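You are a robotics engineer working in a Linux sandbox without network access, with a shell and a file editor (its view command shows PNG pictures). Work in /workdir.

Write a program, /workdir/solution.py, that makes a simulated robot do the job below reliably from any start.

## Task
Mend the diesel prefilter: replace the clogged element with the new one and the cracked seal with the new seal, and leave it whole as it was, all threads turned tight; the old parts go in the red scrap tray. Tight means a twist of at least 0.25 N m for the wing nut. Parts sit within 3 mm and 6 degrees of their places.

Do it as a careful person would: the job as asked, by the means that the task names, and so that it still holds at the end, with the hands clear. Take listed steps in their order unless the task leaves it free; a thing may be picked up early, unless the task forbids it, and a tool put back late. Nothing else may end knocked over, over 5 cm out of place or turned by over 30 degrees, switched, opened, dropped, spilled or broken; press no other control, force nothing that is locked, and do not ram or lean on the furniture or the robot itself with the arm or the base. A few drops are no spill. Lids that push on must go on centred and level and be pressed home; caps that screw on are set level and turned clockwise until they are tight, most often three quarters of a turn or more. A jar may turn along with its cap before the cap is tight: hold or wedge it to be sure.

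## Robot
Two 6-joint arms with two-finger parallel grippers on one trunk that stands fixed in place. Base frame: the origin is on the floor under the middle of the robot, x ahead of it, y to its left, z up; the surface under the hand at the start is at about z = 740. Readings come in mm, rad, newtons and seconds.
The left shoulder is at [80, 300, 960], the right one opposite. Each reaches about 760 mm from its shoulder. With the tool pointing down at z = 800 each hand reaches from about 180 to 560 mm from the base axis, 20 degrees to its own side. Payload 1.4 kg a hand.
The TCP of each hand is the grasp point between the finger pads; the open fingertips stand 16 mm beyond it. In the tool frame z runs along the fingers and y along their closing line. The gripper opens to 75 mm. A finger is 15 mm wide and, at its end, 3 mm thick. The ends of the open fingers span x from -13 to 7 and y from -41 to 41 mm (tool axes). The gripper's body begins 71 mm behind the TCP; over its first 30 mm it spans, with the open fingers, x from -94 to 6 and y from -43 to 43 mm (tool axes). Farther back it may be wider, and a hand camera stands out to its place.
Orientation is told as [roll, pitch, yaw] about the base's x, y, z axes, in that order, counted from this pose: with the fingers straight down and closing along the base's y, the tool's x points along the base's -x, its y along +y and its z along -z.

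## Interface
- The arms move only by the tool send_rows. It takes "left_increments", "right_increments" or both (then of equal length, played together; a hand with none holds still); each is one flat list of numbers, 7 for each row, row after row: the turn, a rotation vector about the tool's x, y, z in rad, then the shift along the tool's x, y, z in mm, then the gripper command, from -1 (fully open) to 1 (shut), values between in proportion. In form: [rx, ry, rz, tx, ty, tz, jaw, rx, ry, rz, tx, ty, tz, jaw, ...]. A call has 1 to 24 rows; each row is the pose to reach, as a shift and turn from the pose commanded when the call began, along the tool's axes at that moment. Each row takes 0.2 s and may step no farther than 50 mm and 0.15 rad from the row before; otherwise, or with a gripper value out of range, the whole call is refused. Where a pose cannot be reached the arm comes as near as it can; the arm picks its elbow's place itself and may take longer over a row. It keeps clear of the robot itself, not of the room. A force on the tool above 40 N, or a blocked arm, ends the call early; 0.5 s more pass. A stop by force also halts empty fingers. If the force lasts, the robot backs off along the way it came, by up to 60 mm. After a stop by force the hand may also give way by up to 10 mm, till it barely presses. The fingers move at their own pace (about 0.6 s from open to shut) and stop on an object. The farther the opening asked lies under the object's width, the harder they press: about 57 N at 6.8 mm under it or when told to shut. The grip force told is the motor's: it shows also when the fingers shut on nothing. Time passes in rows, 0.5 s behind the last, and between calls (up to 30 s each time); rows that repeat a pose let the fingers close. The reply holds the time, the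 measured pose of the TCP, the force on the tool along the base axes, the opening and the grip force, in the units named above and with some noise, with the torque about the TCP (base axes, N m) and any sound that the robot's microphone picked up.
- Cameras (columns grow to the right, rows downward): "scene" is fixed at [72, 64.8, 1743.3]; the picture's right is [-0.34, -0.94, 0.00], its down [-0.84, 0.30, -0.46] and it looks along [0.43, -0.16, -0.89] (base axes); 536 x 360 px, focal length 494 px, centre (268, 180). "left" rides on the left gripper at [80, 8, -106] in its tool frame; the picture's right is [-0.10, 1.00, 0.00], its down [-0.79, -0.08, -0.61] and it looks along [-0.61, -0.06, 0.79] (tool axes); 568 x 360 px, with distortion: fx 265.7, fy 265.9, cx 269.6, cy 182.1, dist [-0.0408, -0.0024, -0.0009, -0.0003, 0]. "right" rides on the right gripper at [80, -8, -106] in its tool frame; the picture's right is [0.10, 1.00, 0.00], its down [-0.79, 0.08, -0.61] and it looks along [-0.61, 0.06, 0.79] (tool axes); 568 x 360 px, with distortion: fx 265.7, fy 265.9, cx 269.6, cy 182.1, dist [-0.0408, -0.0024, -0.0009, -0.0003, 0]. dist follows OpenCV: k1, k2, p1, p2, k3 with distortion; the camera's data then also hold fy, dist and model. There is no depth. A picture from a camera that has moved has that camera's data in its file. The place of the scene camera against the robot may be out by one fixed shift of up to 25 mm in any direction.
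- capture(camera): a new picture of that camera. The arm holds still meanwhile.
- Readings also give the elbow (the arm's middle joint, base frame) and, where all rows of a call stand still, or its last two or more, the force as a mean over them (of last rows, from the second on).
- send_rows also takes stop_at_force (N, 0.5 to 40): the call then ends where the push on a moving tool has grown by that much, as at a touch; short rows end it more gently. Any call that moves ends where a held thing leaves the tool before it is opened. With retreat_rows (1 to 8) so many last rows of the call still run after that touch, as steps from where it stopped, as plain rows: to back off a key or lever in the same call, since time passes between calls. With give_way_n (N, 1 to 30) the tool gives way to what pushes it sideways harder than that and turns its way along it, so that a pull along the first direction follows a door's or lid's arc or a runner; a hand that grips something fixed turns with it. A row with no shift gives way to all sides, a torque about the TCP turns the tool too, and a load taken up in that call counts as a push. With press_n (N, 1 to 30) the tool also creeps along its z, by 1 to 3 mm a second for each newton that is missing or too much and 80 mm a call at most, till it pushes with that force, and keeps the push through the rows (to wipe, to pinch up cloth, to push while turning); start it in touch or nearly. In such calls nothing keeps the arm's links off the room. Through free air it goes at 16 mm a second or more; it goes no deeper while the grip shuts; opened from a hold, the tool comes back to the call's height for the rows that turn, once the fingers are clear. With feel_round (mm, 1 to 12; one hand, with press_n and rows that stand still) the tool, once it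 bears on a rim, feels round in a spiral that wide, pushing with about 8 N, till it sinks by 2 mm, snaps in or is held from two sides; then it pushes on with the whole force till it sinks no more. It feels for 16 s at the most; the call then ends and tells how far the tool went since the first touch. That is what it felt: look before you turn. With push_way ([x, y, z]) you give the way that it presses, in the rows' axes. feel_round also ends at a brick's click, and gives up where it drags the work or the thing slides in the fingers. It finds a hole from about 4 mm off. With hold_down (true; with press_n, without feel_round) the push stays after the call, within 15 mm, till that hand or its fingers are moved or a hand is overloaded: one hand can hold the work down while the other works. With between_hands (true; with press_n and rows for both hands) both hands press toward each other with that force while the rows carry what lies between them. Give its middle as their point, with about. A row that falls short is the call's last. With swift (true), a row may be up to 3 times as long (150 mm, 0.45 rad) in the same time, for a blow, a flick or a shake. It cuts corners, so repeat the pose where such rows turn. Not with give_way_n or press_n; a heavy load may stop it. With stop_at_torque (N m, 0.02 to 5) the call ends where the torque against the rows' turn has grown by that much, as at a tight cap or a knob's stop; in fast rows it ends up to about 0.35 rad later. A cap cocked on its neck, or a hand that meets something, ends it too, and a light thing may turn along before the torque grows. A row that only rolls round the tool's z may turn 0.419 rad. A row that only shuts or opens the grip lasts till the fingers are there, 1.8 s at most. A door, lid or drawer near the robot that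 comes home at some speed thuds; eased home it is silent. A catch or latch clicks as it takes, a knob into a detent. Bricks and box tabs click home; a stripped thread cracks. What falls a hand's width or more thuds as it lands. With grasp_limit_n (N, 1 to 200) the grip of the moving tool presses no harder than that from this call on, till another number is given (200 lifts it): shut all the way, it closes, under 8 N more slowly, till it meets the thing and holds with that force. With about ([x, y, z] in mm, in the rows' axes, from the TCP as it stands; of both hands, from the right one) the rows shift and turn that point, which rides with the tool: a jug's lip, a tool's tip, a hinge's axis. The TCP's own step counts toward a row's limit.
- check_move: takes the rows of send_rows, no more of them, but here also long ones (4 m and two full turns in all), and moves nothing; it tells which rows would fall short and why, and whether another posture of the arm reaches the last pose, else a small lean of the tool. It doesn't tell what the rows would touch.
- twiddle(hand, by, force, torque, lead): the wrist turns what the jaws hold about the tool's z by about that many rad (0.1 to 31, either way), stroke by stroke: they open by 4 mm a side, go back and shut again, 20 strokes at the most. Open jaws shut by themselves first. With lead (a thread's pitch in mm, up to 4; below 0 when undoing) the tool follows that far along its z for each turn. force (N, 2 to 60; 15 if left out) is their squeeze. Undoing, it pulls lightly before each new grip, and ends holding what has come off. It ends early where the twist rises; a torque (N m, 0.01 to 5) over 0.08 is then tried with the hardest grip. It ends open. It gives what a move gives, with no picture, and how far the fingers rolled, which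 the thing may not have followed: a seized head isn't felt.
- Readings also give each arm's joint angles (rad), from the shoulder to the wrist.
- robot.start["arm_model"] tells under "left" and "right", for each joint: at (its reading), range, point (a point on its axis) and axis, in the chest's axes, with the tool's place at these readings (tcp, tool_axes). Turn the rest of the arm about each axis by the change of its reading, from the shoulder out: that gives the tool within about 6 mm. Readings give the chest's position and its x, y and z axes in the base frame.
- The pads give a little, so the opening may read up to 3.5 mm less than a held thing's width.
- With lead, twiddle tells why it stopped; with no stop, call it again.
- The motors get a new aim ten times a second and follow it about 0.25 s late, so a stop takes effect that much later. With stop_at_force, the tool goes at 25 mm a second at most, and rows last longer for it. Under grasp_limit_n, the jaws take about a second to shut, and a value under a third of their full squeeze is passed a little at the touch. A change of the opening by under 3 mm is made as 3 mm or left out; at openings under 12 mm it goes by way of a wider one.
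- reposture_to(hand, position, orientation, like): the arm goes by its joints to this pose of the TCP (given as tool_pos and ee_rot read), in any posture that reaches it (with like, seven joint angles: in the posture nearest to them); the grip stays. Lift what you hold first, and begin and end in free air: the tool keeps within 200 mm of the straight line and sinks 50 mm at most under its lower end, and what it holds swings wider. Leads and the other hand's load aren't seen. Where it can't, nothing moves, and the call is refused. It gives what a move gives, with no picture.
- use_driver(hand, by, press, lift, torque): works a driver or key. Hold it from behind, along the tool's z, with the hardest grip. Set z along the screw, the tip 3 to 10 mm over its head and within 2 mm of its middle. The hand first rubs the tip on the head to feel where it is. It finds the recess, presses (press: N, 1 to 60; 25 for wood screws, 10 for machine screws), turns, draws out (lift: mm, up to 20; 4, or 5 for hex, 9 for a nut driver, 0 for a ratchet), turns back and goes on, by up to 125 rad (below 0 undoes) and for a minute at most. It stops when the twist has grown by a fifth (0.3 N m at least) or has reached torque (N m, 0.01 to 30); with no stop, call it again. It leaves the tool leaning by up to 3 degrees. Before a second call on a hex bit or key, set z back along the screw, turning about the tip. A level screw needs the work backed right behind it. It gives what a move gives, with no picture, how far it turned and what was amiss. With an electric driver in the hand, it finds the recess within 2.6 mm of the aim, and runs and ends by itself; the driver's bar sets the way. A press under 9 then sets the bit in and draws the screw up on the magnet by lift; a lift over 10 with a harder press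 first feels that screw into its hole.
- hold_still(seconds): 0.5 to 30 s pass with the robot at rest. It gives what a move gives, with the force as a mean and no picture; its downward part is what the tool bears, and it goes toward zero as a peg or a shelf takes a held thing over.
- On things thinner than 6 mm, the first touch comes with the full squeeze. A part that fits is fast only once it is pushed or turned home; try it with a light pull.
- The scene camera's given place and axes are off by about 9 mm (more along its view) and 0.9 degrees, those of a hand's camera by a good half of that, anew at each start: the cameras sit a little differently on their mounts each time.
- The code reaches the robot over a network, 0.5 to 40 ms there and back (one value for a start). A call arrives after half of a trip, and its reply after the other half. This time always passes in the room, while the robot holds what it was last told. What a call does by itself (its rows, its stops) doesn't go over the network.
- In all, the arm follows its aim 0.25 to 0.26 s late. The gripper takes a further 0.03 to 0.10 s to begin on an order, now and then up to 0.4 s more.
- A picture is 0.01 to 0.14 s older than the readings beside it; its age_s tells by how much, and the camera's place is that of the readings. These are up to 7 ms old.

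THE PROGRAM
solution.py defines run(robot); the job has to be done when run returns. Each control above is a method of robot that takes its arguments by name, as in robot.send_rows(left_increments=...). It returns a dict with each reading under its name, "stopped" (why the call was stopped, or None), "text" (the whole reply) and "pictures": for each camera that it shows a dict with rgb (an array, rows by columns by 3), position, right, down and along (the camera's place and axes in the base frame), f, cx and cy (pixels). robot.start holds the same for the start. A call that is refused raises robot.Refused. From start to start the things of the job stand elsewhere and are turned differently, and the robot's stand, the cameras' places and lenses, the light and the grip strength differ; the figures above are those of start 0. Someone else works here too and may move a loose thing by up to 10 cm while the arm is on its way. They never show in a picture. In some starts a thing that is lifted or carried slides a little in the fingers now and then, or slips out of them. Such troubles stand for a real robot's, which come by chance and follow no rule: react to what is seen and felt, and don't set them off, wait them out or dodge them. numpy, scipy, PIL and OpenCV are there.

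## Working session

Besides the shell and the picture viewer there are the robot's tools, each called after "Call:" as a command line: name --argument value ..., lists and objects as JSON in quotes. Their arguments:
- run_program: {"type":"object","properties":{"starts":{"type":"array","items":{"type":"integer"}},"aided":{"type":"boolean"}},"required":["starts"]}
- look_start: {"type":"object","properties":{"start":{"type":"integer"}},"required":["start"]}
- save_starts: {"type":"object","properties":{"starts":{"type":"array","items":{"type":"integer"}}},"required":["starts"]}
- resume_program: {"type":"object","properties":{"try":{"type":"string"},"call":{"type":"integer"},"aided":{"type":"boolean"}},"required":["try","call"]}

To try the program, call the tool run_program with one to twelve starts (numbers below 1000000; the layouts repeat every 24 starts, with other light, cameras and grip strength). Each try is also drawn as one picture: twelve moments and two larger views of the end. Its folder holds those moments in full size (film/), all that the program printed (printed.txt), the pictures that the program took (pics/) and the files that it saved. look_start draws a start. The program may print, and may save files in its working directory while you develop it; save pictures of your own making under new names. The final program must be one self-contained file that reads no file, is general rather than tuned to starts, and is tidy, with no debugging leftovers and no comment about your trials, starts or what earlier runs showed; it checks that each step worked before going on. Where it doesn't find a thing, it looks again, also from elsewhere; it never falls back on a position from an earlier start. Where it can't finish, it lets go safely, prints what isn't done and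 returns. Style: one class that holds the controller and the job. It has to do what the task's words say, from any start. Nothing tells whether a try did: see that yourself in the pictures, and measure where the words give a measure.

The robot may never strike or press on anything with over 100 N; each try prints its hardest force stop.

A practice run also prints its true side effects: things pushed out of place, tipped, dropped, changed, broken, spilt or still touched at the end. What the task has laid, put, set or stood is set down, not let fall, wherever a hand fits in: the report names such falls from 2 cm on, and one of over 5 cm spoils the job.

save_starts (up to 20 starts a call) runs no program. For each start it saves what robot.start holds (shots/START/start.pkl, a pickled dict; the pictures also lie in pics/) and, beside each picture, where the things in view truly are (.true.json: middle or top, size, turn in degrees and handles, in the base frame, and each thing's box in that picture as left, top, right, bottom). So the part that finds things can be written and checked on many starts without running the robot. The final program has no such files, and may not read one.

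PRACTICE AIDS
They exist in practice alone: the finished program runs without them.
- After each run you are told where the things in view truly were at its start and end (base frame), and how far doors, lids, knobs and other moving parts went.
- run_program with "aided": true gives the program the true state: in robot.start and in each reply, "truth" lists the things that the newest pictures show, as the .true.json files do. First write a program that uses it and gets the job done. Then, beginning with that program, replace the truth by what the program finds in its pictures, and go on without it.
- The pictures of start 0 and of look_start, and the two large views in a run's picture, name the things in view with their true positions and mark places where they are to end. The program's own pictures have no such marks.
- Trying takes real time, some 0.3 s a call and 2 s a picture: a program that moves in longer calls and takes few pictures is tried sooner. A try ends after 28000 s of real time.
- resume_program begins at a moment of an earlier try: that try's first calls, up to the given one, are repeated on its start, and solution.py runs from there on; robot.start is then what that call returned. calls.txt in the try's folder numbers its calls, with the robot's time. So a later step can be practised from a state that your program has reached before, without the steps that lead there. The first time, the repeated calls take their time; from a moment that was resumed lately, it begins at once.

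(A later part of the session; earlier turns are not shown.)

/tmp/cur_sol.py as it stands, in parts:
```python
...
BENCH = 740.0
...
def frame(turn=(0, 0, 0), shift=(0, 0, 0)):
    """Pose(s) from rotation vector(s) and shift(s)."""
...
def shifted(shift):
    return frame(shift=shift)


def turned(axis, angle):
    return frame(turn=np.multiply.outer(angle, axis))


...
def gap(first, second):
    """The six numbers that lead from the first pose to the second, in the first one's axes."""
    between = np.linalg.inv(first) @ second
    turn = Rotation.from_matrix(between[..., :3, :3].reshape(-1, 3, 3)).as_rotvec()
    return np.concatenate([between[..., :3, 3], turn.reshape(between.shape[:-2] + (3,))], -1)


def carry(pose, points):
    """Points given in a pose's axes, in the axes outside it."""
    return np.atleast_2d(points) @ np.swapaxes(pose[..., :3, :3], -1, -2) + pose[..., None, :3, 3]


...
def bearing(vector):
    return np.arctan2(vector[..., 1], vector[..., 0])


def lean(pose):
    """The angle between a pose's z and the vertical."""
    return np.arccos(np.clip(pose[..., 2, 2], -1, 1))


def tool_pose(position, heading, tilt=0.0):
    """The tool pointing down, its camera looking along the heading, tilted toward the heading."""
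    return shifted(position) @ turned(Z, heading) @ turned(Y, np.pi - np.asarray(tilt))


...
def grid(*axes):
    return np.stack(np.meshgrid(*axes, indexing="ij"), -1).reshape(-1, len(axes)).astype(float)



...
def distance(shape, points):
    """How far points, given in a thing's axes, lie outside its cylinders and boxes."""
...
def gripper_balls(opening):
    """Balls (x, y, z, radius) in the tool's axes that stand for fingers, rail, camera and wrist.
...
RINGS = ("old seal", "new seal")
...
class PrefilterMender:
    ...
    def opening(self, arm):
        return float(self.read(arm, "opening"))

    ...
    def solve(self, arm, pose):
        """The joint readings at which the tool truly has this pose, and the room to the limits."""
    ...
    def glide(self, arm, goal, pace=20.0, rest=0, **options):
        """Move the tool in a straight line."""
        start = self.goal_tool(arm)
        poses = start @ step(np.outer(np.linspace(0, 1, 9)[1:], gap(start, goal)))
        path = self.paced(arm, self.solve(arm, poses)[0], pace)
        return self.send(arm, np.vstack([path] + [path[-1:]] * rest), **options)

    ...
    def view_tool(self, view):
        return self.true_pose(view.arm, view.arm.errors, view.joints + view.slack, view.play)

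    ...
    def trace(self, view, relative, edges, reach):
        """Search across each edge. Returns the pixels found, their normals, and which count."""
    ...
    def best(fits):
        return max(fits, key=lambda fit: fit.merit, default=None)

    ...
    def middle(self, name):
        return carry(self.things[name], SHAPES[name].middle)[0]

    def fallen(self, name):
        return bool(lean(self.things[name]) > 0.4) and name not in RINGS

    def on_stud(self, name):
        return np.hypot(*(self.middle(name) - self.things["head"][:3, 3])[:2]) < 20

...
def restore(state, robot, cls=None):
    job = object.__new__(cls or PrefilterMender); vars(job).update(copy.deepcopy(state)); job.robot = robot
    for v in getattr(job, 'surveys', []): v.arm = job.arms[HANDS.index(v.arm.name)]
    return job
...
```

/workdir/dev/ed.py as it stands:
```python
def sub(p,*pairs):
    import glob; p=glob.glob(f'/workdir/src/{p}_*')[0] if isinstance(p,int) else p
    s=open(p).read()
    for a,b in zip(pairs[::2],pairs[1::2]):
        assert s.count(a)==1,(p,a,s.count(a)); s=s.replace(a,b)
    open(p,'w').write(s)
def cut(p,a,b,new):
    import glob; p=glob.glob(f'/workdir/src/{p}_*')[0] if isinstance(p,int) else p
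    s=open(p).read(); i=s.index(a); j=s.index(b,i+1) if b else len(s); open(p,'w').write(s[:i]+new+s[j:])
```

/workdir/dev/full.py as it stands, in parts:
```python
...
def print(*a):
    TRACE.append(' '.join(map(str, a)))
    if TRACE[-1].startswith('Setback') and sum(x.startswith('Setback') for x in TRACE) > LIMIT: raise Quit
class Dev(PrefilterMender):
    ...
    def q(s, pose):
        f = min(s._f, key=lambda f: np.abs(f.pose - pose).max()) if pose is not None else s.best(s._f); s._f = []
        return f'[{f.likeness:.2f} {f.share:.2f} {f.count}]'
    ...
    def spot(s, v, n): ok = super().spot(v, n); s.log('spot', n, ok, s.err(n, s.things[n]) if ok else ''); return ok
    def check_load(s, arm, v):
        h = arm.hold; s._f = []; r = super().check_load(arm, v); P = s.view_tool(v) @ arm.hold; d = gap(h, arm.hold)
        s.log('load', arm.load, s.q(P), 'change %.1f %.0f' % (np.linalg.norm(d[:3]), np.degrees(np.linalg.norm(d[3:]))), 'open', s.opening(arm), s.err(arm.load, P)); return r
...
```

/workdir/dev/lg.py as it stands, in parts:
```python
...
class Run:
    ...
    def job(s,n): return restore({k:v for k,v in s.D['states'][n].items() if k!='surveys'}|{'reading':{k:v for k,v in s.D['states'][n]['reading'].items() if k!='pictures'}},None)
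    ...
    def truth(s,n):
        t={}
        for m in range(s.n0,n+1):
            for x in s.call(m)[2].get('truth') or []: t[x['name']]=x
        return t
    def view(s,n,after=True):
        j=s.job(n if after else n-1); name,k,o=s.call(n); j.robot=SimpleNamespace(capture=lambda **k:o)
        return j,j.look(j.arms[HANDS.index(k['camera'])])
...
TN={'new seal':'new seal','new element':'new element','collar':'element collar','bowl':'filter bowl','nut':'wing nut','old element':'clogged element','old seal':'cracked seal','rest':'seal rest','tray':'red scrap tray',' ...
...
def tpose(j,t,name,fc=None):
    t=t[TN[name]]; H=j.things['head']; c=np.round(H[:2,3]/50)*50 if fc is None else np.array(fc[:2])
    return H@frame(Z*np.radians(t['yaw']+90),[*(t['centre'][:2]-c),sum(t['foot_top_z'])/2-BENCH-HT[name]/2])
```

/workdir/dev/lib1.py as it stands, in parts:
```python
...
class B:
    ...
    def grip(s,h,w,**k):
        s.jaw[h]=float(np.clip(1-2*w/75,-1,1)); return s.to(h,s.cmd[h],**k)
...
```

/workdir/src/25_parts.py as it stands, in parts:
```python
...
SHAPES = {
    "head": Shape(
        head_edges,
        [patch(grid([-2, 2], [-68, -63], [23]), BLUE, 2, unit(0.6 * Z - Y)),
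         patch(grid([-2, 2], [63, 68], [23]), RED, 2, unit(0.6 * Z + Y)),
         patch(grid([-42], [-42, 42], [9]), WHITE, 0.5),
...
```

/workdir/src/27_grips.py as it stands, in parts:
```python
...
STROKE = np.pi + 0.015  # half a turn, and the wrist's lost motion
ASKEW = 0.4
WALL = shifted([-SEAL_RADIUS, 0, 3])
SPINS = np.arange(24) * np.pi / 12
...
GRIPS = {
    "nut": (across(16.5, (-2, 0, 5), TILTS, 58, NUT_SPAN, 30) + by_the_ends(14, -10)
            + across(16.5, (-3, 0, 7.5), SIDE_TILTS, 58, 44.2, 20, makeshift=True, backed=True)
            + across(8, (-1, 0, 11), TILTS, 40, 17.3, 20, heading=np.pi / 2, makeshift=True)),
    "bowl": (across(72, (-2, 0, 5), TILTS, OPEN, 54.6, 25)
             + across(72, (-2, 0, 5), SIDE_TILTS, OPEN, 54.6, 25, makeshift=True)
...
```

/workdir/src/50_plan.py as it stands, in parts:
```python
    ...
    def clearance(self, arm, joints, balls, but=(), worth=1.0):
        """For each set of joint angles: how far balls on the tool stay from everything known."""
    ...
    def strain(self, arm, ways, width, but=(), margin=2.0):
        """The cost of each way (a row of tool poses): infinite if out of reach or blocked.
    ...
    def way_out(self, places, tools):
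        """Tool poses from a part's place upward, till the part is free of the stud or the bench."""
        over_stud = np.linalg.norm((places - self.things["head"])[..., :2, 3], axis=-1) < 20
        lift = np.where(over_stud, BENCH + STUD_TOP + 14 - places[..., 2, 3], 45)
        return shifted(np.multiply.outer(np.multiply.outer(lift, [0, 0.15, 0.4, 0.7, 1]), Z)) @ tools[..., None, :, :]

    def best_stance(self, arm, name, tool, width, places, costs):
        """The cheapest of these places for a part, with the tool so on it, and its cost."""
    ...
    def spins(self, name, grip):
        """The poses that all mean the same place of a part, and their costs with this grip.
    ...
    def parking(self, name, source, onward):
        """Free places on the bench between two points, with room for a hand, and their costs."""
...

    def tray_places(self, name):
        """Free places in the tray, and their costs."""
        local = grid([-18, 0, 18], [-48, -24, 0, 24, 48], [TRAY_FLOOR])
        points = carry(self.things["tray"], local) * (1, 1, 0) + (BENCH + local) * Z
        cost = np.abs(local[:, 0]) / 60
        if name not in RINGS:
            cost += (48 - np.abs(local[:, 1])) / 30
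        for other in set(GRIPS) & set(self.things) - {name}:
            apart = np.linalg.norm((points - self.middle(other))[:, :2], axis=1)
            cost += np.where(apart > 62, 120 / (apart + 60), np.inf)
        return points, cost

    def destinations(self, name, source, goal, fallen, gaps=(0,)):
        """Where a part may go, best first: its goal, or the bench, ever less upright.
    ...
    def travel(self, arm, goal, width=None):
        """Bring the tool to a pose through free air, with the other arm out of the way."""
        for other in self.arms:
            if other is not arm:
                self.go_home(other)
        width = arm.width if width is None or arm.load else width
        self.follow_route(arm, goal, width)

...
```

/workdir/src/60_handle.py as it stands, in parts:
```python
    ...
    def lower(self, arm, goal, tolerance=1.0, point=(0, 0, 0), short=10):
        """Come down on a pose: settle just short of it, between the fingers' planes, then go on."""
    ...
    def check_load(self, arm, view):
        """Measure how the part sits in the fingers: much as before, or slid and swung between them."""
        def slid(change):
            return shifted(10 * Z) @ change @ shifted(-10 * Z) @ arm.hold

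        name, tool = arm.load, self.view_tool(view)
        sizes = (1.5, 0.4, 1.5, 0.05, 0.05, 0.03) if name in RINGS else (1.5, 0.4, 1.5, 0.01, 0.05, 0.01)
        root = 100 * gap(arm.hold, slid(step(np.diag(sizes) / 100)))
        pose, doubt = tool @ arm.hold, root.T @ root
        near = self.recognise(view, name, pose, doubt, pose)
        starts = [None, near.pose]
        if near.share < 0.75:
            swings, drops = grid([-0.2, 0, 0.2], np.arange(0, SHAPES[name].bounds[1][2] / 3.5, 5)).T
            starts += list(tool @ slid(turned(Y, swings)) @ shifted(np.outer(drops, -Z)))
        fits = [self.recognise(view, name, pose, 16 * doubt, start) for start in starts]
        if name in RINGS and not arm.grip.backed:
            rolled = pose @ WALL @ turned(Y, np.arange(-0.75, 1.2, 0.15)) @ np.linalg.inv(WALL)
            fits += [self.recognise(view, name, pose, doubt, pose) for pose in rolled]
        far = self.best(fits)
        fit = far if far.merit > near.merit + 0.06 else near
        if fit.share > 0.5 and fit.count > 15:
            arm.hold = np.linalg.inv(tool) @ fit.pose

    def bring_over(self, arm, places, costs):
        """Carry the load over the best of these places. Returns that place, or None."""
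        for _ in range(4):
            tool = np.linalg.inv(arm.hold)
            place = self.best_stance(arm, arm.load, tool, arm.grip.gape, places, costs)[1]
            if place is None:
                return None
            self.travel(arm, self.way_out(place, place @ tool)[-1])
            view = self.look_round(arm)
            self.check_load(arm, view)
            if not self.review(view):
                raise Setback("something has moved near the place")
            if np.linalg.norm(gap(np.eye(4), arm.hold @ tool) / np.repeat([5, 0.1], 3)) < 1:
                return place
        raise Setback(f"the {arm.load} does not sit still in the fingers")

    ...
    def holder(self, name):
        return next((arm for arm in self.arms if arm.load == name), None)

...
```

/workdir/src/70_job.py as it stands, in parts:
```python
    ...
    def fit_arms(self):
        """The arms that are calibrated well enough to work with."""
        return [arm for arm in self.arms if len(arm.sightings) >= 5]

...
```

```bash
cd /workdir/dev; grep "load\|PICK\|picked" ../runs/065_start203/trace.txt | awk '$1>425 && $1<470' | cut -c1-150; cat > p6.py <<'E'
# re-run check_load on rings against the truth
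from lg import *
import re
bad=tot=0
for run in sorted(sum([glob.glob(f'/workdir/runs/{p}') for p in sys.argv[1:]],[])):
    R=None; first=False
    for l in open(run+'/trace.txt'):
        if ' picked ' in l: first=True
        m=re.match(r'(\d+) \S+ load (\w+ seal) ',l)
        if m and first:
            R=R or Run(run.split('/')[-1]); n=int(m[1]); name=m[2]; first=False
            j,v=R.view(n); a=j.holder(name); a.hold=R.job(n-1).holder(name).hold; h=a.hold; j.check_load(a,v); P=j.view_tool(v)@a.hold
            t=R.truth(n); T=tpose(j,t,name); e=carry(P,3*Z)[0]-carry(T,3*Z)[0]; dl=np.degrees(lean(P))-t[TN[name]]['tilt']; tot+=1
            if np.linalg.norm(e)>3.2 or abs(dl)>6: bad+=1; print(run[-12:-9],run[-3:],n,name,'open',j.opening(a),'err',e.round(1),'lean %.0f'%np.degrees(lean(P)),t[TN[name]]['tilt'],'roll %.0f'%np.degrees(gap(h,a.hold)[4]),'wall',(a.hold@WALL)[:3,3].round(1))
print(bad,tot)
E
python3 p6.py '065_*' '060_*' '054_*'
```

```text
431 t678 PICK old seal left grip 1 cost 10.2
441 t700 picked 8.1
444 t702 load old seal [0.21 0.38 17] change 3.4 7 open 8.1 at [ -0.2   4.9 177.2] lean 6 err [-1.2  0.9  3.2] tilt 5
447 t704 load old seal [0.34 0.47 20] change 3.6 7 open 7.8 at [ -2.4   1.6 176.6] lean 7 err [-4.4  3.6  7.1] tilt 4
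450 t707 load old seal [0.33 0.72 31] change 1.5 3 open 7.8 at [  0.5  -2.1 182.2] lean 3 err [-5.5  2.9  5.2] tilt 3
454 t711 load old seal [0.29 0.97 34] change 0.7 1 open 7.8 at [-0.2 -1.3 81.5] lean 1 err [-5.2  2.7  5. ] tilt 2
462 t717 load old seal [0.32 0.97 34] change 0.4 0 open 7.8 at [-1.8 -0.6 72.5] lean 1 err [-4.8  2.4  4.5] tilt 2
054 208 230 old seal open 7.8 err [-0.8 49.7  1.8] lean 17 17 roll -0 wall [-0.7  0.3 12.8]
054 208 256 new seal open 7.9 err [-0.6 49.9  1. ] lean 2 2 roll -2 wall [-1.2 -0.2 10.2]
054 212 231 old seal open 8.2 err [-1.4 -1.3  6. ] lean 20 18 roll 3 wall [-0.5 -0.6  5. ]
054 215 234 old seal open 7.9 err [ 49.9 -49.7   2. ] lean 27 26 roll 10 wall [-0.8  0.2  9. ]
054 215 268 new seal open 7.9 err [ 50.3 -49.    1.4] lean 3 3 roll -2 wall [-2.   0.2 10.9]
060 193 226 old seal open 7.8 err [51.   2.6  0.4] lean 11 11 roll 11 wall [-1.5 -0.1 11.8]
060 193 278 old seal open 7.4 err [49.8  2.3  1.5] lean 2 3 roll -2 wall [-0.5 -0.3 11.6]
060 193 387 old seal open 8.2 err [50.3  3.9  0.9] lean 3 3 roll -0 wall [-2.6  0.3 11.6]
060 193 424 old seal open 7.4 err [50.6  3.7  0.3] lean 5 5 roll 5 wall [-1.5  0.1 13.1]
060 193 461 old seal open 8.2 err [50.7  3.6  0.8] lean 2 2 roll 2 wall [-1.8  0.2 12.5]
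060 193 498 old seal open 7.8 err [49.9  2.7  1.4] lean 10 10 roll 10 wall [-1.7 -0.2 12.1]
060 193 537 old seal open 7.4 err [49.8  3.9  1. ] lean 8 9 roll 8 wall [-1.6  0.4 13.8]
060 193 579 old seal open 7.4 err [50.7  4.2  0.5] lean 1 1 roll 1 wall [-1.4  0.3 13.6]
060 195 308 old seal open 5.3 err [-9.4  3.8 14.5] lean 51 48 roll 50 wall [-0.9  1.7  0. ]
060 206 225 old seal open 7.8 err [  0.1 -51.   -0.8] lean 4 5 roll 4 wall [-1.8 -0.4 12.8]
060 206 266 old seal open 7.8 err [  0.1 -51.3  -1.1] lean 3 3 roll 3 wall [-1.9 -0.2 12.6]
060 206 322 old seal open 8.1 err [  0.9 -49.6   0.4] lean 9 8 roll 8 wall [-2.  -0.1 11.6]
060 206 370 old seal open 8.1 err [ -0.2 -51.   -0.8] lean 3 3 roll -1 wall [-1.4 -0.2 11.9]
060 206 416 old seal open 7.4 err [  0.1 -51.   -0.9] lean 13 13 roll 13 wall [-1.  -0.2 13.5]
060 206 490 old seal open 7.8 err [  0.1 -50.4   1. ] lean 3 4 roll -2 wall [-1.4 -0.2 12.4]
060 206 533 old seal open 7.4 err [ -0.6 -50.1   0.5] lean 21 21 roll 21 wall [ 0.2 -0.2 11.7]
060 206 581 old seal open 7.8 err [  0.2 -50.7  -0.3] lean 1 1 roll 0 wall [-1.8 -0.5 12.8]
060 215 230 old seal open 7.7 err [ -0.1 -49.8   1.6] lean 5 6 roll 5 wall [-1.2  0.3 12.3]
060 215 267 old seal open 7.7 err [  1.7 -49.1   0.1] lean 10 10 roll 9 wall [-1.1  0.1 12.3]
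060 215 309 old seal open 8.4 err [ -0.3 -50.7   0.7] lean 9 8 roll 8 wall [-2.2 -0.5 10.9]
060 215 365 old seal open 7.7 err [  0.9 -48.9   0.6] lean 5 6 roll 3 wall [-0.9 -0.2 11. ]
060 215 403 old seal open 7.7 err [  1.  -49.5   0.9] lean 5 4 roll 1 wall [-1.   0.1 12.3]
060 215 442 old seal open 7.7 err [ -0.9 -50.    2.2] lean 5 6 roll 4 wall [-0.5  0.4 11.6]
060 215 477 old seal open 7.7 err [ -0.  -49.4   0.9] lean 5 5 roll 3 wall [-0.7  0.3 13.3]
060 215 519 old seal open 7.7 err [  1.2 -49.5   0.9] lean 7 7 roll 7 wall [-1.   0.  13.2]
060 216 256 old seal open 7.8 err [-2.5  3.3 -0.9] lean 1 3 roll 1 wall [-1.4  0.1 14.4]
060 216 287 old seal open 5.3 err [-4.1  4.3  4. ] lean 48 51 roll 47 wall [-0.9  0.3 11.5]
065 192 385 old seal open 5.1 err [-3.  -0.2  1.8] lean 33 32 roll -31 wall [ 1.8  0.9 14.9]
065 195 476 old seal open 5.9 err [ 2.7 -2.5  2.4] lean 19 19 roll -24 wall [-3.3  0.7 13.2]
065 206 223 old seal open 6.2 err [  0.8 -49.6  -0.4] lean 28 28 roll -23 wall [-1.5  0.9 14.2]
065 206 276 old seal open 5.6 err [ -0.3 -49.6  -0.7] lean 1 1 roll 0 wall [-6.4  0.3 15.6]
065 206 312 old seal open 8.1 err [ -1.  -50.4  -0.5] lean 4 4 roll 4 wall [-2.7 -0.5 12. ]
065 206 352 old seal open 7.4 err [  0.8 -49.5  -0.1] lean 15 14 roll 15 wall [-1.9  0.2 12.6]
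065 206 423 old seal open 7.4 err [ -0.7 -50.4   0.4] lean 13 13 roll 13 wall [-3.7 -0.2 14.1]
065 206 471 old seal open 7.8 err [ -1.1 -50.9   0.1] lean 13 13 roll 12 wall [-1.4 -0.3 12.4]
065 206 518 old seal open 7.8 err [ -0.4 -50.9   0.2] lean 4 4 roll -4 wall [-1.1 -0.5 12.3]
065 206 568 old seal open 8.4 err [ -1.1 -49.4  -0.1] lean 2 3 roll -1 wall [-2.8  0.3 10.7]
065 215 227 old seal open 8.4 err [ -0.3 -49.   -0.4] lean 8 8 roll 8 wall [-4.   0.6 12.3]
065 215 269 old seal open 8.4 err [ -0.5 -49.    1.1] lean 15 15 roll 7 wall [-2.   0.4  9.1]
065 215 327 old seal open 8.2 err [ -0.6 -48.8   0.9] lean 3 2 roll 2 wall [-3.   0.5 11.6]
065 215 382 old seal open 7.7 err [ -1.6 -50.    3.3] lean 10 8 roll 8 wall [-1.5  0.4 10.8]
065 215 428 old seal open 7.9 err [ -0.2 -50.    1. ] lean 3 3 roll 0 wall [-1.9 -0.2 11.6]
065 215 479 old seal open 7.7 err [ -0.7 -50.    2.5] lean 8 8 roll -1 wall [ 2.2  0.1 11.2]
065 216 331 old seal open 7.4 err [-3.9 -0.1  2.2] lean 6 6 roll 2 wall [ 1.5  0.8 10.8]
065 216 617 old seal open 5.9 err [-2.3 -0.6  2.5] lean 32 31 roll -25 wall [-0.2  1.1 14.2]
50 130
```

```bash
cd /workdir/dev; grep -c "loosen_seal\|def stretch" ../src/70_job.py ../src/50_plan.py; cat > /tmp/e.py <<'E'
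import sys; sys.path.insert(0,'/workdir/dev')
from ed import *
cut(60,'        far = self.best(fits)','    def bring_over','''        near.merit += 0.06
        fit = self.best(fit for fit in [near, *fits]
                        if name not in RINGS or 8.5 < (np.linalg.inv(tool) @ fit.pose @ WALL)[2, 3] < 18)
        if fit and fit.share > 0.5 and fit.count > 15:
            arm.hold = np.linalg.inv(tool) @ fit.pose

''')
sub('/workdir/dev/p6.py','T=tpose(j,t,name)',"T=tpose(j,t,name,R.truth(R.n0)['filter bowl']['centre'])")
E
python3 /tmp/e.py; python3 p6.py '065_*' '060_*' '05[34]_*'
```

```text
../src/70_job.py:3
../src/50_plan.py:1
053 192 327 old seal open 6.9 err [-1.3 -1.2  3.4] lean 20 19 roll 3 wall [1.4 1.1 9.7]
053 202 253 new seal open 5.4 err [-2.9 -1.7  2.8] lean 39 41 roll -39 wall [ 0.5 -1.4 11.7]
053 203 238 old seal open 7.8 err [-1.1  0.9  3. ] lean 24 24 roll 7 wall [-0.5 -0.4 11.3]
053 206 302 new seal open 4.3 err [0.4 0.7 1.3] lean 5 171 roll 2 wall [-8.   0.5 13.7]
060 195 308 old seal open 5.3 err [-3.8  0.7  4.7] lean 48 48 roll 48 wall [-0.1 -0.2 11.8]
060 216 256 old seal open 7.8 err [-2.5  3.3 -0.9] lean 1 3 roll 1 wall [-1.4  0.1 14.4]
060 216 287 old seal open 5.3 err [-4.1  4.3  4. ] lean 48 51 roll 47 wall [-0.9  0.3 11.5]
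065 192 385 old seal open 5.1 err [-3.  -0.2  1.8] lean 33 32 roll -31 wall [ 1.8  0.9 14.9]
065 195 476 old seal open 5.9 err [ 2.7 -2.5  2.4] lean 19 19 roll -24 wall [-3.3  0.7 13.2]
065 215 382 old seal open 7.7 err [-1.4  0.   3.3] lean 10 8 roll 8 wall [-1.5  0.4 10.8]
065 216 331 old seal open 7.4 err [-3.9 -0.1  2.2] lean 6 6 roll 2 wall [ 1.5  0.8 10.8]
065 216 617 old seal open 5.9 err [-2.3 -0.6  2.5] lean 32 31 roll -25 wall [-0.2  1.1 14.2]
12 156
```

```bash
cd /workdir/dev; sed -n '129,$p' ../runs/054_start214/trace.txt | cut -c1-260; cat > /tmp/a.py <<'E'
import sys; sys.path.insert(0,'/workdir/dev')
from lg import *
R=Run('054_start214'); j=restore(R.D['states'][414],None); print(R.truth(414)['wing nut']); P=j.things['nut']; print(P); print({k:v[:2,3].round(0) for k,v in j.things.items()})
for i,g in enumerate(GRIPS['nut']):
  for a in j.arms:
    poses,c=j.spins('nut',g); ways=j.way_out(poses,poses@g.tool); q,room=j.solve(a,ways); b=gripper_balls(g.gape); w=np.interp(b[:,2],(-55,-14,12),(1,2,5))
    for k in range(len(poses)):
      if room[k].min()>.06 and ways[k,0,2,2]<-.5 and k<2:
        f=j.clearance(a,q[k],b,['nut'],w).min(); f0=j.clearance(a,q[k],b,list(j.things),w).min()
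        if f0>-30: print(i,a.name,k,'hd %.0f lean %.0f free %.1f alone %.1f'%(np.degrees(bearing(-ways[k,0,:3,0])),180-np.degrees(lean(ways[k,0])),f,f0))
E
python3 /tmp/a.py
```

```text
429 t698 PICK nut right grip 11 cost 18.3
434 t714 measure nut True [0.83 0.69 35] at [-158.2    4.8    9.1] lean 90 err [-0.2  0.8  0.1] tilt 90 yawerr -2
435 t715 !!  right hand out of reach, approached as far as the arm can: row 3 (row 3: the arm would meet the robot's body; short by 13.0 mm and 0.122 rad) @ pick/lower/glide
Setback: something is in the hand's way
{'name': 'wing nut', 'centre': [242.0, 54.0, 749.0], 'size': [46.0, 19.0, 23.0], 'yaw': -177.0, 'tilt': 90, 'foot_top_z': [733.0, 765.0]}
[[  0.29  -0.95  -0.1  264.44]
 [  0.03  -0.1    0.99  28.03]
 [ -0.96  -0.29  -0.   749.08]
 [  0.     0.     0.     1.  ]]
{'head': array([421.,  46.]), 'leaflet': array([700., -46.]), 'tray': array([406., 317.]), 'nut': array([264.,  28.]), 'old element': array([406., 369.]), 'old seal': array([412., 291.]), 'rest': array([320., -89.]), 'new seal': array([421.,  46.]), 'new element': array([421.,  47.]), 'collar': array([421.,  46.]), 'bowl': array([421.,  46.])}
```

```bash
cd /workdir/dev; sed -i 's/ and k<2:/:/; s/if f0>-30/if f0>-45/; s/^R=Run(.*$/R=Run("054_start214"); j=restore(R.D["states"][414],None); print([a.errors[STAND] for a in j.arms])/' /tmp/a.py; python3 /tmp/a.py; grep -n "fall\|lying" dry.py | head
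```

```text
[array([ 53.33, -22.77,  -0.74,   0.  ,  -0.01,   0.05]), array([ 14.24, -24.45,  -3.14,  -0.  ,  -0.02,   0.04])]
10 right 2 hd 95 lean 21 free -13.2 alone -13.2
11 right 2 hd 95 lean 13 free -13.3 alone -13.3
12 right 2 hd 96 lean 2 free -13.1 alone -13.1
13 right 2 hd 97 lean 19 free -12.8 alone -12.8
14 left 4 hd -87 lean 56 free -12.1 alone -12.1
15 left 4 hd -86 lean 44 free -9.0 alone -9.0
16 left 4 hd -85 lean 30 free -7.3 alone -7.3
17 left 4 hd -85 lean 16 free -7.3 alone -7.3
18 left 4 hd -84 lean 2 free -6.8 alone -6.8
19 left 4 hd -83 lean 19 free -5.5 alone -5.5
```

```bash
cd /workdir; ls -d runs/04[6-9]* runs/05[0-4]* | wc -l; grep -B1 "slipped" runs/04[6-9]*/trace.txt runs/05[0-4]*/trace.txt runs/06[05]*/trace.txt | grep -v "^--" | paste - - | sed -E 's/runs\/([0-9]+)_start([0-9]+)\/trace.txt-([0-9]+) t[0-9]+ .*@ ([^ \t]*)\t.*Setback: the (.*) has.*/\1_\2 \3 \4 \5/' | cut -c1-100; cat dev/drop.py | head -40; sed -n 1,200p dev/dry.py | wc -l
```

```text
96
046_145 232 pick/pick/glide old seal
046_148 254 pick/pick/glide old seal
047_161 127 bring_over/look_round/jaws bowl
048_165 135 bring_over/travel/follow_route nut
048_165 284 pick/pick/glide bowl
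048_165 294 pick/pick/glide bowl
048_165 304 pick/pick/glide bowl
048_166 137 bring_over/travel/follow_route nut
048_166 148 bring_over/travel/follow_route nut
048_166 159 bring_over/travel/follow_route nut
048_166 171 bring_over/travel/follow_route nut
048_166 182 pick/pick/glide bowl
048_166 193 pick/pick/glide bowl
048_166 206 pick/pick/glide bowl
048_166 216 pick/pick/glide bowl
048_167 135 bring_over/travel/follow_route nut
048_167 147 bring_over/travel/follow_route nut
048_167 246 pick/pick/glide bowl
048_167 258 bring_over/travel/follow_route bowl
048_167 268 pick/pick/glide bowl
048_168 137 bring_over/travel/follow_route nut
048_168 291 pick/pick/glide bowl
048_168 301 pick/pick/glide bowl
048_168 311 pick/pick/glide bowl
048_168 321 pick/pick/glide bowl
048_169 135 bring_over/travel/follow_route nut
048_169 146 bring_over/travel/follow_route nut
048_169 157 pick/pick/glide nut
048_169 168 bring_over/travel/follow_route nut
048_169 179 pick/pick/glide bowl
048_169 190 pick/pick/glide bowl
048_169 201 bring_over/travel/follow_route bowl
048_170 135 bring_over/travel/follow_route nut
048_170 289 pick/pick/glide bowl
048_170 299 pick/pick/glide bowl
048_170 311 bring_over/travel/follow_route bowl
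048_171 134 pick/pick/glide nut
048_171 146 bring_over/travel/follow_route nut
048_171 156 pick/pick/glide nut
048_171 167 bring_over/travel/follow_route nut
048_171 178 pick/pick/glide bowl
048_171 189 pick/pick/glide bowl
048_171 199 pick/pick/glide bowl
048_171 210 pick/pick/glide bowl
048_172 134 bring_over/travel/follow_route nut
048_172 146 bring_over/travel/follow_route nut
048_172 159 bring_over/travel/follow_route nut
048_172 171 bring_over/travel/follow_route nut
048_172 183 bring_over/travel/follow_route bowl
048_172 193 pick/pick/glide bowl
048_172 203 pick/pick/glide bowl
049_169 101 bring_over/travel/follow_route nut
049_171 132 set_down/set_down/glide nut
050_168 139 pick/lower/glide nut
052_192 231 pick/pick/glide old seal
052_193 224 pick/pick/glide old seal
052_195 409 bring_over/travel/follow_route nut
053_192 226 pick/pick/glide old seal
053_195 232 pick/pick/glide old seal
053_206 278 bring_over/travel/follow_route new seal
054_209 261 bring_over/travel/follow_route new seal
054_214 107 bring_over/look_round/jaws nut
054_216 235 pick/pick/glide old seal
runs/060_start189/trace.txt-657 t1013 picked 7.6	runs/060_start189/trace.txt:B62:7>14/7.6 C63:5>5/7.
runs/060_start192/trace.txt-594 t901 !! stopped in row 5 (right hand): the held thing left the tool;
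runs/060_start193/trace.txt-617 t956 picked 8.2	runs/060_start193/trace.txt:B62:5>15/7.8 C62:6>slipp
060_195 309 bring_over/travel/follow_route old seal
runs/060_start195/trace.txt-Setback: the old seal is nowhere to be seen	runs/060_start195/trace.txt:
runs/060_start203/trace.txt-Setback: no hand can get at the old seal	runs/060_start203/trace.txt:B62
runs/060_start206/trace.txt-621 t933 picked 7.8	runs/060_start206/trace.txt:B63:1>4/7.8 C63:3>4/7.8 
runs/060_start215/trace.txt-553 t849 !! stopped in row 5 (right hand): the held thing left the tool;
runs/065_start189/trace.txt-Setback: the old seal cannot be put down as it is held	runs/065_start189
065_206 243 bring_over/travel/follow_route old seal
065_206 259 pick/pick/glide old seal
runs/065_start215/trace.txt-527 t814 onstud old seal True [0.64 0.61 25] at [ 0.1  0.2 60.4] lean 2 
runs/065_start216/trace.txt-681 t1004 picked 5.6	runs/065_start216/trace.txt:B8>12/7.8 C6>18/7.8 D8>

# practice-only: tip parts out of the fingers, then stand them up again
Full = Dev
class Dev(Full):
    def tip(s, arm):
        n = arm.load; done = s.__dict__.setdefault('dropped', [])
        rng = np.random.default_rng(int(abs(s.things['head'][0, 3]) * 1000) + len(done))
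        if n in done or n not in DROP: return
        done.append(n)
        if rng.random() > CHANCE: return
        T = s.tool(arm); c = shifted(T[:3, 3])
        for k in range(60):
            a = rng.uniform(0, 7); ang = rng.uniform(.7, 1.3) * (1 - k / 70) * (.5 if n in RINGS else 1)
            P = c @ turned(np.array([np.cos(a), np.sin(a), 0]), np.linspace(0, ang, 5)) @ np.linalg.inv(c) @ T
            if np.isfinite(s.strain(arm, P[None], OPEN, margin=10)[0]): s.glide(arm, P[-1]); break
        s.log('TIP', n, 'ang %.1f' % ang); arm.load, s.last_seen = None, (s.tool(arm) @ arm.hold)[:3, 3]; s.jaws(arm, OPEN, 4)
        raise Setback(f'the {n} was tipped out')
    def set_down(s, arm, place): s.tip(arm); super().set_down(arm, place)
    def pick(s, n, plan):
        super().pick(n, plan)
        if 'new' in n: s.tip(plan.arm)
    def arrived(s, n, goal): return super().arrived(n, goal) and not (SHORT and goal == 'bench' and (s.fallen(n) or n not in s.__dict__.get('dropped', [])))
    def mend(s):
        if not SHORT: return super().mend()
        s.persist(s.survey); s.persist(s.take_off_nut)
        for n in DROP:
            s.log('== STEP', n)
            for s.setbacks in (0, 1, 2, 3, 4):
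                try: s.transfer(n, 'bench'); break
                except (Setback, s.robot.Refused) as e: print('Setback:', e)
            else: print('Not done', n)
DROP = ['nut', 'bowl', 'collar', 'new element']; SHORT = True; CHANCE = 1; LIMIT = 20
57
```

```bash
cd /workdir/dev; grep -n -A14 '^    "nut": Shape' ../src/25_parts.py; cat > p7.py <<'E'
# share of fallen parts for which a plan exists
from lg import *
import re,time
name=sys.argv[1]; rng=np.random.default_rng(1); tot=bad=0; t0=time.time()
for run in sorted(sum([glob.glob(f'/workdir/runs/{p}') for p in sys.argv[3:]],[])):
    L=[l for l in open(run+'/trace.txt') if re.match(rf'\d+ \S+ PICK {name} ',l)]
    if len(L)<1+(name in('bowl','collar')): continue
    R=Run(run.split('/')[-1]); j=restore(R.D['states'][int(L[-1].split()[0])],None); del R; park=j.middle(name); H=j.things['head'][:3,3]; S=SHAPES[name]; j.setbacks=0; k=0
    while k<int(sys.argv[2]):
        p=H+min(rng.uniform(.3,1.4),1)*(park-H)+rng.normal(0,30,3); p[2]=BENCH; i=rng.integers(1,len(S.rests)); rest=S.rests[i]; yaw=rng.uniform(-np.pi,np.pi)
        P=frame(yaw*Z,p)@shifted(carry(rest,S.middle)[0]*(-1,-1,0))@rest
        d={o:distance(SHAPES[o],carry(np.linalg.inv(q)@P,S.shell)).min() for o,q in j.things.items() if o!=name}
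        if min(d.values())<0: continue
        k+=1; tot+=1; j.things[name]=P
        plan=next(filter(None,(j.plan(name,w,*st) for w,st in j.destinations(name,j.middle(name),'stud',j.fallen(name)))),None)
        if not plan:
            bad+=1; o=min(d,key=d.get); print(run[-3:],'rest',i,'at',p[:2].round(0),'rel',(p-H)[:2].round(0),'yaw %.0f'%np.degrees(yaw),o,'%.0f'%d[o], 'SHOVE' if hasattr(j,'shoving') and j.shoving(name) else '',flush=True)
print(name,bad,'of',tot,'%.0fs'%(time.time()-t0))
E
export OMP_NUM_THREADS=1 OPENBLAS_NUM_THREADS=1; (timeout 550 python3 p7.py nut 6 '053_*' > /tmp/o1 2>&1 & sleep 2; timeout 550 python3 p7.py nut 6 '054_*' > /tmp/o2 2>&1; wait); cat /tmp/o1 /tmp/o2
```

```text
188:    "nut": Shape(
189-        nut_edges,
190-        [patch(grid([0], [-19, -14, 14, 19], [12, 18]), YELLOW, 2), mantle(8, [6], YELLOW, 2),
191-         patch(grid([0], [-29, 29], [8, 18]), YELLOW, -0.8), mantle(15, [2], YELLOW, -1, BESIDE),
192-         patch(grid([-16, 16], [-19, 19], [14]), YELLOW, -0.8)],
193-        YELLOW, (0, 0, 7), symmetry=np.pi, stride=4, size_error=0.04,
194-        rests=[np.eye(4), lying(9, 7, roll=0.3), lying(9, 7, roll=-0.3)], steady=0.5,
195-        cylinders=[(0, 0, 9.3, 0, 14)] + [(0, y, 2.5, 8, 23) for y in (-20, -16, -12, 12, 16, 20)]),
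196-    "collar": Shape(
197-        collar_edges,
198-        [patch(circle(9.5, 18, 8), WHITE, 1, Z), patch(circle(14, 2, 10), GREY, 1),
199-         patch(circle(9.5, 16, 8), GREY, 1, -Z), patch([0, 0, 19], WHITE, -0.2, Z),
200-         patch(circle(23, -2, 12), GREY, -1.5), mantle(17, [16], GREY, -1, BESIDE)],
201-        GREY, (0, 0, 7), cylinders=[(0, 0, 17, 0, 3), (0, 0, 12, 3, 19)], stride=4,
202-        rests=[np.eye(4), lying(15, 7, 1.87), lying(12, 7, np.pi)], steady=0.8, yaw_stride=0.4),
198 rest 1 at [211.   3.] rel [-202.  170.] yaw -107 tray 110 
201 rest 1 at [390. -47.] rel [-72.  -8.] yaw -18 head 3 
203 rest 2 at [ 450. -156.] rel [-73.  -8.] yaw 110 head 6 
nut 3 of 72 141s
207 rest 1 at [251.  52.] rel [-151.   14.] yaw -132 head 86 
207 rest 2 at [340. 112.] rel [-63.  73.] yaw 100 head 3 
209 rest 2 at [351. 110.] rel [-78.  64.] yaw -86 head 8 
213 rest 1 at [384. -90.] rel [-68. -42.] yaw -18 head 1 
216 rest 2 at [ 433. -165.] rel [-73.  -3.] yaw 110 head 6 
217 rest 1 at [ 370. -142.] rel [-55. -81.] yaw -136 head 3 
nut 6 of 72 140s
```

```bash
cd /workdir/dev; export OMP_NUM_THREADS=1 OPENBLAS_NUM_THREADS=1; ( (timeout 280 python3 p7.py bowl 3 '053_*'; timeout 280 python3 p7.py 'new element' 3 '053_*') > /tmp/o1 2>&1 & sleep 2; timeout 550 python3 p7.py collar 4 '054_*' > /tmp/o2 2>&1; wait); cat /tmp/o1 /tmp/o2
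```

```text
bowl 0 of 36 40s
205 rest 1 at [174. -44.] rel [-221.  -87.] yaw 103 nut 75 
new element 1 of 36 52s
214 rest 2 at [333. -98.] rel [ -88. -145.] yaw -100 rest 0 
collar 1 of 48 81s
```

```bash
cd /workdir/dev; cat > /tmp/e.py <<'E'
import sys; sys.path.insert(0,'/workdir/dev')
from ed import *
sub(50,'''    def tray_places(''','''    def shoving(self, name):
        """The arm and the tool's way that best push a part toward free ground, or None."""
        middle, shell = self.middle(name), carry(self.things[name], SHAPES[name].shell)
        toward = bearing(self.parking(name, middle, middle)[0][0] - middle)
        headings, tilts = grid(SPINS, [-0.45, -0.2, 0.1, 0.4]).T[:, :, None]
        choices = [(np.inf, None)]
        for arm, aside in product(self.fit_arms(), (0, 0.5, -0.5, 1, -1)):
            along = turned(Z, toward + aside)[:3, 0]
            behind = middle - along * (((middle - shell) @ along).max() + 14)
            tips = behind + np.outer([0, 0, 25, 50, 50], along) + np.outer([50, 2, 2, 2, 50], Z)
            ways = tool_pose(tips, headings, tilts) @ shifted([3, 0, -16])
            cost = self.strain(arm, ways, FORK, [name], 8) + 4 * abs(aside)
            choices.append((cost.min(), (arm, ways[cost.argmin()])))
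        return min(choices, key=lambda choice: choice[0])[1]

    def tray_places(''')
sub(27,'ASKEW = 0.4','ASKEW, FORK = 0.4, 10')
sub(60,'''                if not plan:
''','''                if not plan:
                    self.shove(name)
''','''    def check_load(''','''    def shove(self, name):
        """Push a fallen part that no grip fits a little way into the open."""
        shoving = self.setbacks and self.fallen(name) and not self.on_stud(name) and self.shoving(name)
        if shoving:
            arm, way = shoving
            self.travel(arm, way[0], FORK)
            self.lower(arm, way[1], 3, short=4)
            for pose in way[1:]:
                self.glide(arm, pose, 6)
            self.last_seen = self.middle(name)
            del self.things[name]

    def check_load(''')
E
python3 /tmp/e.py; export OMP_NUM_THREADS=1 OPENBLAS_NUM_THREADS=1; (timeout 550 python3 p7.py nut 6 '053_*' > /tmp/o1 2>&1 & sleep 2; timeout 550 python3 p7.py nut 6 '054_*' > /tmp/o2 2>&1; wait); cat /tmp/o1 /tmp/o2; grep -n "STEP screw_on" ../runs/054_start214/trace.txt; echo "RESUME=('054_start214',$(grep 'STEP screw_on' ../runs/054_start214/trace.txt | cut -d' ' -f1))
_b=begin
def begin(*a,**k):
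    j=_b(*a,**k); j.stage-=1; return j" > r.py; ./mk full.py r.py
```

```text
198 rest 1 at [211.   3.] rel [-202.  170.] yaw -107 tray 110 SHOVE
201 rest 1 at [390. -47.] rel [-72.  -8.] yaw -18 head 3 SHOVE
203 rest 2 at [ 450. -156.] rel [-73.  -8.] yaw 110 head 6 SHOVE
nut 3 of 72 132s
207 rest 1 at [251.  52.] rel [-151.   14.] yaw -132 head 86 SHOVE
207 rest 2 at [340. 112.] rel [-63.  73.] yaw 100 head 3 SHOVE
209 rest 2 at [351. 110.] rel [-78.  64.] yaw -86 head 8 SHOVE
213 rest 1 at [384. -90.] rel [-68. -42.] yaw -18 head 1 SHOVE
216 rest 2 at [ 433. -165.] rel [-73.  -3.] yaw 110 head 6 SHOVE
217 rest 1 at [ 370. -142.] rel [-55. -81.] yaw -136 head 3 SHOVE
nut 6 of 72 132s
111:411 t674 == STEP screw_on
```

Call:
resume_program --try "054_start214" --call 411 --aided true

```text
start 214: the program ran to its end; ended at 1367 s after 441 calls; force stops 0; side effects: none; picture: runs/066_start214/film.png
truly, at the start (base frame, mm): new seal middle [299.0, -80.0, 755.0], turned -85.0 degrees; new element middle [386.0, -62.0, 770.0], turned 20.0 degrees; filter bowl middle [400.0, 50.0, 842.0], turned -90.0 degrees; wing nut middle [400.0, 50.0, 899.0], turned -90.0 degrees; clogged element middle [400.0, 50.0, 833.0], turned -90.0 degrees; cracked seal middle [400.0, 50.0, 793.0], turned -90.0 degrees; scrap top [400.0, 320.0, 744.0], turned -90.0 degrees; red scrap tray middle [400.0, 320.0, 755.0], turned -90.0 degrees; seal rest middle [299.0, -80.0, 746.0], turned -85.0 degrees; leaflet middle [670.0, -60.0, 873.0], turned -81.0 degrees
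truly, at the end (base frame, mm): new seal middle [400.0, 50.0, 793.0], turned -153.0 degrees; new element middle [400.0, 50.0, 833.0], turned -119.0 degrees; element collar middle [400.0, 50.0, 872.0], turned 131.0 degrees; filter bowl middle [400.0, 50.0, 842.0], turned -6.0 degrees; wing nut middle [266.0, -2.0, 749.0], turned -95.0 degrees; clogged element middle [402.0, 369.0, 774.0], turned -18.0 degrees; cracked seal middle [403.0, 294.0, 747.0], turned -15.0 degrees; scrap top [400.0, 320.0, 744.0], turned -90.0 degrees; red scrap tray middle [400.0, 320.0, 755.0], turned -90.0 degrees; seal rest middle [290.0, -83.0, 746.0], turned -84.0 degrees
t=1367 Setback: no hand can get at the nut | Setback: no hand can get at the nut | Setback: the nut does not stay where it is put | Setback: the fingers did not get hold of the nut | Setback: the nut has slipped out of the fingers | Setback: something is in the hand's way | Setback: the fingers did not get hold of the nut | Setback: no hand can get at the nut | Not done: screw the wing nut tight; make su
```

```bash
cd /workdir; grep -v "STEP\|spot nut" runs/066_start214/trace.txt | cut -c1-150 | head -50
```

```text
414 t677 measure nut True [0.74 0.71 35] at [-157.9    2.8    9.1] lean 90 err [ 0.1 -1.2  0.1] tilt 90 yawerr -35
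Setback: no hand can get at the nut
417 t681 measure nut True [0.75 0.76 37] at [-157.5    2.5    9.1] lean 90 err [ 0.5 -1.5  0.1] tilt 90 yawerr -35
Setback: no hand can get at the nut
429 t704 measure nut True [0.80 0.66 41] at [-154.6  -34.5    9.1] lean 90 err [ 0.4 -1.5  0.1] tilt 90 yawerr -34
429 t704 PICK nut left grip 19 cost 20.8
432 t710 measure nut True [0.79 0.69 36] at [-155.5  -32.1    9.1] lean 90 err [-0.5  0.9  0.1] tilt 90 yawerr -33
436 t716 picked 44.3
440 t724 load nut [0.39 0.82 40] change 2.5 4 open 44.3 at [-139.1   49.9   50.2] lean 89 err [-0.1  2.9 -2.3] tilt 90 yawerr -18
443 t728 let go nut off [ 0.4 -0.2 -2. ] F [-2.3  1.   2.6]
450 t737 measure nut True [0.86 0.79 41] at [-133.6   46.     9. ] lean 90 err [ 0.4  0.  -0. ] tilt 90 yawerr 17
450 t737 PICK nut right grip 6 cost 15.5
455 t752 measure nut True [0.87 0.78 42] at [-133.6   47.4    9. ] lean 90 err [ 0.4  1.4 -0. ] tilt 90 yawerr 17
460 t758 picked 15.3
463 t765 load nut [0.57 0.89 24] change 1.9 17 open 15.3 at [-149.9  -23.2   55.8] lean 90 err [-0.9  1.8  1.8] tilt 91 yawerr -11
466 t769 load nut [0.51 0.77 20] change 1.0 2 open 14.2 at [-146.4   35.3   56.1] lean 90 err [-0.4  0.3  2.1] tilt 91 yawerr 5
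468 t771 let go nut off [-0.9 -0.8  2.6] F [-1.  -1.5  2.4]
475 t778 measure nut True [0.87 0.75 38] at [-144.8   39.6    9. ] lean 90 err [ 0.2  2.6 -0. ] tilt 90 yawerr -8
475 t778 PICK nut right grip 6 cost 13.6
478 t784 measure nut True [0.85 0.74 39] at [-147.8   38.7   13.2] lean 91 err [-2.8  1.7  4.2] tilt 90 yawerr -12
483 t791 picked 13.9
486 t795 load nut [0.59 0.88 22] change 1.0 13 open 13.9 at [-135.2  -23.3   53.6] lean 90 err [-2.2  0.7  2.6] tilt 90 yawerr -6
489 t799 load nut [0.55 0.88 22] change 0.1 0 open 13.9 at [-142.1   50.1   53.9] lean 90 err [-1.1  0.1  2.9] tilt 90 yawerr 1
491 t801 let go nut off [0.1 1.4 2.8] F [-0.5 -0.6  4.2]
498 t808 measure nut True [0.73 0.60 32] at [-145.    54.3    9.3] lean 90 err [-2.   3.3  0.3] tilt 90 yawerr 19
498 t808 PICK nut right grip 6 cost 13.5
501 t815 measure nut True [0.84 0.70 37] at [-144.4   54.8    9.4] lean 90 err [-1.4  3.8  0.4] tilt 90 yawerr 17
501 t815 spot old seal False 
506 t822 picked 15.8
509 t826 load nut [0.66 0.69 20] change 1.3 16 open 15.8 at [-136.1  -39.8   53.3] lean 91 err [-1.1  2.2  0.3] tilt 95 yawerr -12
512 t830 load nut [0.70 0.94 29] change 1.1 3 open 15.5 at [-146.3   19.3   51.4] lean 90 err [-0.3  1.3  0.9] tilt 92 yawerr 3
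514 t833 let go nut off [-0.9 -0.6  1. ] F [-2.4 -2.9  3.6]
521 t840 measure nut True [0.89 0.85 44] at [-147.8   24.6    9. ] lean 90 err [-1.8  2.6  0. ] tilt 90 yawerr -9
521 t840 PICK nut left grip 7 cost 14.6
527 t856 measure nut True [0.85 0.64 34] at [-148.3   20.7    9.1] lean 90 err [-2.3 -1.3  0.1] tilt 90 yawerr -12
532 t863 picked 13.9
535 t868 load nut [0.55 0.87 20] change 1.0 22 open 13.9 at [-146.8    7.2   53.9] lean 89 err [-0.8  0.2  0.9] tilt 90 yawerr 14
538 t872 load nut [0.55 0.74 17] change 0.6 1 open 13.9 at [-149.1    9.5   53. ] lean 90 err [-1.1  0.5  1.5] tilt 91 yawerr -3
541 t875 let go nut off [-0.4  0.1  1.6] F [-2.4  3.  12.6]
548 t882 measure nut True [0.90 0.85 40] at [-147.1    3.4    9. ] lean 90 err [-2.1 -1.6 -0. ] tilt 90 yawerr 11
548 t882 PICK nut left grip 7 cost 11.5
551 t889 measure nut True [0.83 0.65 35] at [-146.5    4.6    9. ] lean 90 err [-1.5 -0.4 -0. ] tilt 90 yawerr 10
556 t896 picked 14.1
559 t900 load nut [0.63 0.83 20] change 0.9 14 open 14.1 at [-132.2    7.2   53.6] lean 90 err [-1.2 -0.8 -0.4] tilt 90 yawerr 6
562 t903 load nut [0.63 0.68 17] change 4.5 10 open 14.1 at [-132.5    7.3   47.7] lean 90 err [-0.5 -1.7 -3.8] tilt 90 yawerr 4
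565 t907 load nut [0.56 0.80 20] change 1.1 5 open 14.1 at [-132.2   10.4   51. ] lean 91 err [-0.2 -0.6 -3.5] tilt 91 yawerr 2
567 t910 let go nut off [-1.   1.3 -2.9] F [ 0.7 -0.9  6.8]
Setback: the nut does not stay where it is put
573 t916 measure nut True [0.82 0.78 40] at [-132.1   10.3    8.9] lean 90 err [-0.1  0.3 -0.1] tilt 90 yawerr -14
573 t916 PICK nut left grip 7 cost 13.2
```

```bash
cd /workdir/dev; grep "PICK\|Setback\|let go\|picked" ../runs/066_start214/trace.txt | cut -c1-60 | tail -42 | paste - - - | cut -c1-170; cat > /tmp/a.py <<'E'
import sys; sys.path.insert(0,'/workdir/dev')
from lg import *
R=Run('066_start214')
for n in (429,450,475,498,521,548):
    j=restore(R.D['states'][n],None); j.setbacks=0
    for k,(w,st) in enumerate(j.destinations('nut',j.middle('nut'),'stud',True)):
        p=j.plan('nut',w,*st)
        if p:
            pl=j.best_stance(p.arm,'nut',p.grip.tool,p.grip.gape,*st)[1]
            print(n,'axis dir %.0f'%np.degrees(bearing(j.things['nut'][:3,2])),'level',k,p.arm.name,[g is p.grip for g in GRIPS['nut']].index(True),'%.1f'%p.cost,pl[:2,3].round(0)); break
E
python3 /tmp/a.py
```

```text
468 t771 let go nut off [-0.9 -0.8  2.6] F [-1.  -1.5  2.4]	475 t778 PICK nut right grip 6 cost 13.6	483 t791 picked 13.9
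491 t801 let go nut off [0.1 1.4 2.8] F [-0.5 -0.6  4.2]	498 t808 PICK nut right grip 6 cost 13.5	506 t822 picked 15.8
514 t833 let go nut off [-0.9 -0.6  1. ] F [-2.4 -2.9  3.6]	521 t840 PICK nut left grip 7 cost 14.6	532 t863 picked 13.9
541 t875 let go nut off [-0.4  0.1  1.6] F [-2.4  3.  12.6]	548 t882 PICK nut left grip 7 cost 11.5	556 t896 picked 14.1
567 t910 let go nut off [-1.   1.3 -2.9] F [ 0.7 -0.9  6.8]	Setback: the nut does not stay where it is put	573 t916 PICK nut left grip 7 cost 13.2
Setback: the fingers did not get hold of the nut	585 t933 PICK nut right grip 6 cost 13.8	595 t955 picked 13.9
604 t966 let go nut off [1.6 1.2 3.2] F [-1.7 -2.7  7.3]	629 t1000 PICK nut right grip 6 cost 17.9	637 t1013 picked 16.6
647 t1033 let go nut off [-0.2 -0.1  2.9] F [-0.9 -1.8  3.5]	654 t1040 PICK nut right grip 6 cost 16.8	662 t1053 picked 14.8
671 t1063 let go nut off [1.3 1.1 1. ] F [-0.8 -2.7  1.3]	678 t1069 PICK nut right grip 11 cost 17.7	685 t1084 picked 44.3
Setback: the nut has slipped out of the fingers	742 t1177 PICK nut right grip 7 cost 15.6	750 t1189 picked 15.0
758 t1205 let go nut off [-1.3 -0.8  2.8] F [-1.7 -1.9  4.5]	765 t1212 PICK nut right grip 7 cost 20.9	Setback: something is in the hand's way
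776 t1228 PICK nut left grip 6 cost 18.6	785 t1250 picked 15.4	795 t1269 let go nut off [-0.2 -0.5  1.1] F [-0.8  1.7  4.9]
802 t1276 PICK nut left grip 6 cost 16.9	Setback: the fingers did not get hold of the nut	815 t1294 PICK nut right grip 6 cost 25.4
826 t1315 picked 13.9	835 t1330 let go nut off [ 0.2 -0.3  2.4] F [-1.5 -2.2  4.8]	Setback: no hand can get at the nut
429 axis dir 97 level 4 left 19 17.2 [275.  40.]
450 axis dir -116 level 4 right 6 13.2 [263. -15.]
475 axis dir -20 level 4 left 7 11.4 [263.  28.]
498 axis dir 5 level 4 left 7 10.9 [263.  28.]
521 axis dir -14 level 4 left 7 11.3 [263.  13.]
548 axis dir 15 level 4 left 7 9.8 [263.  28.]
```

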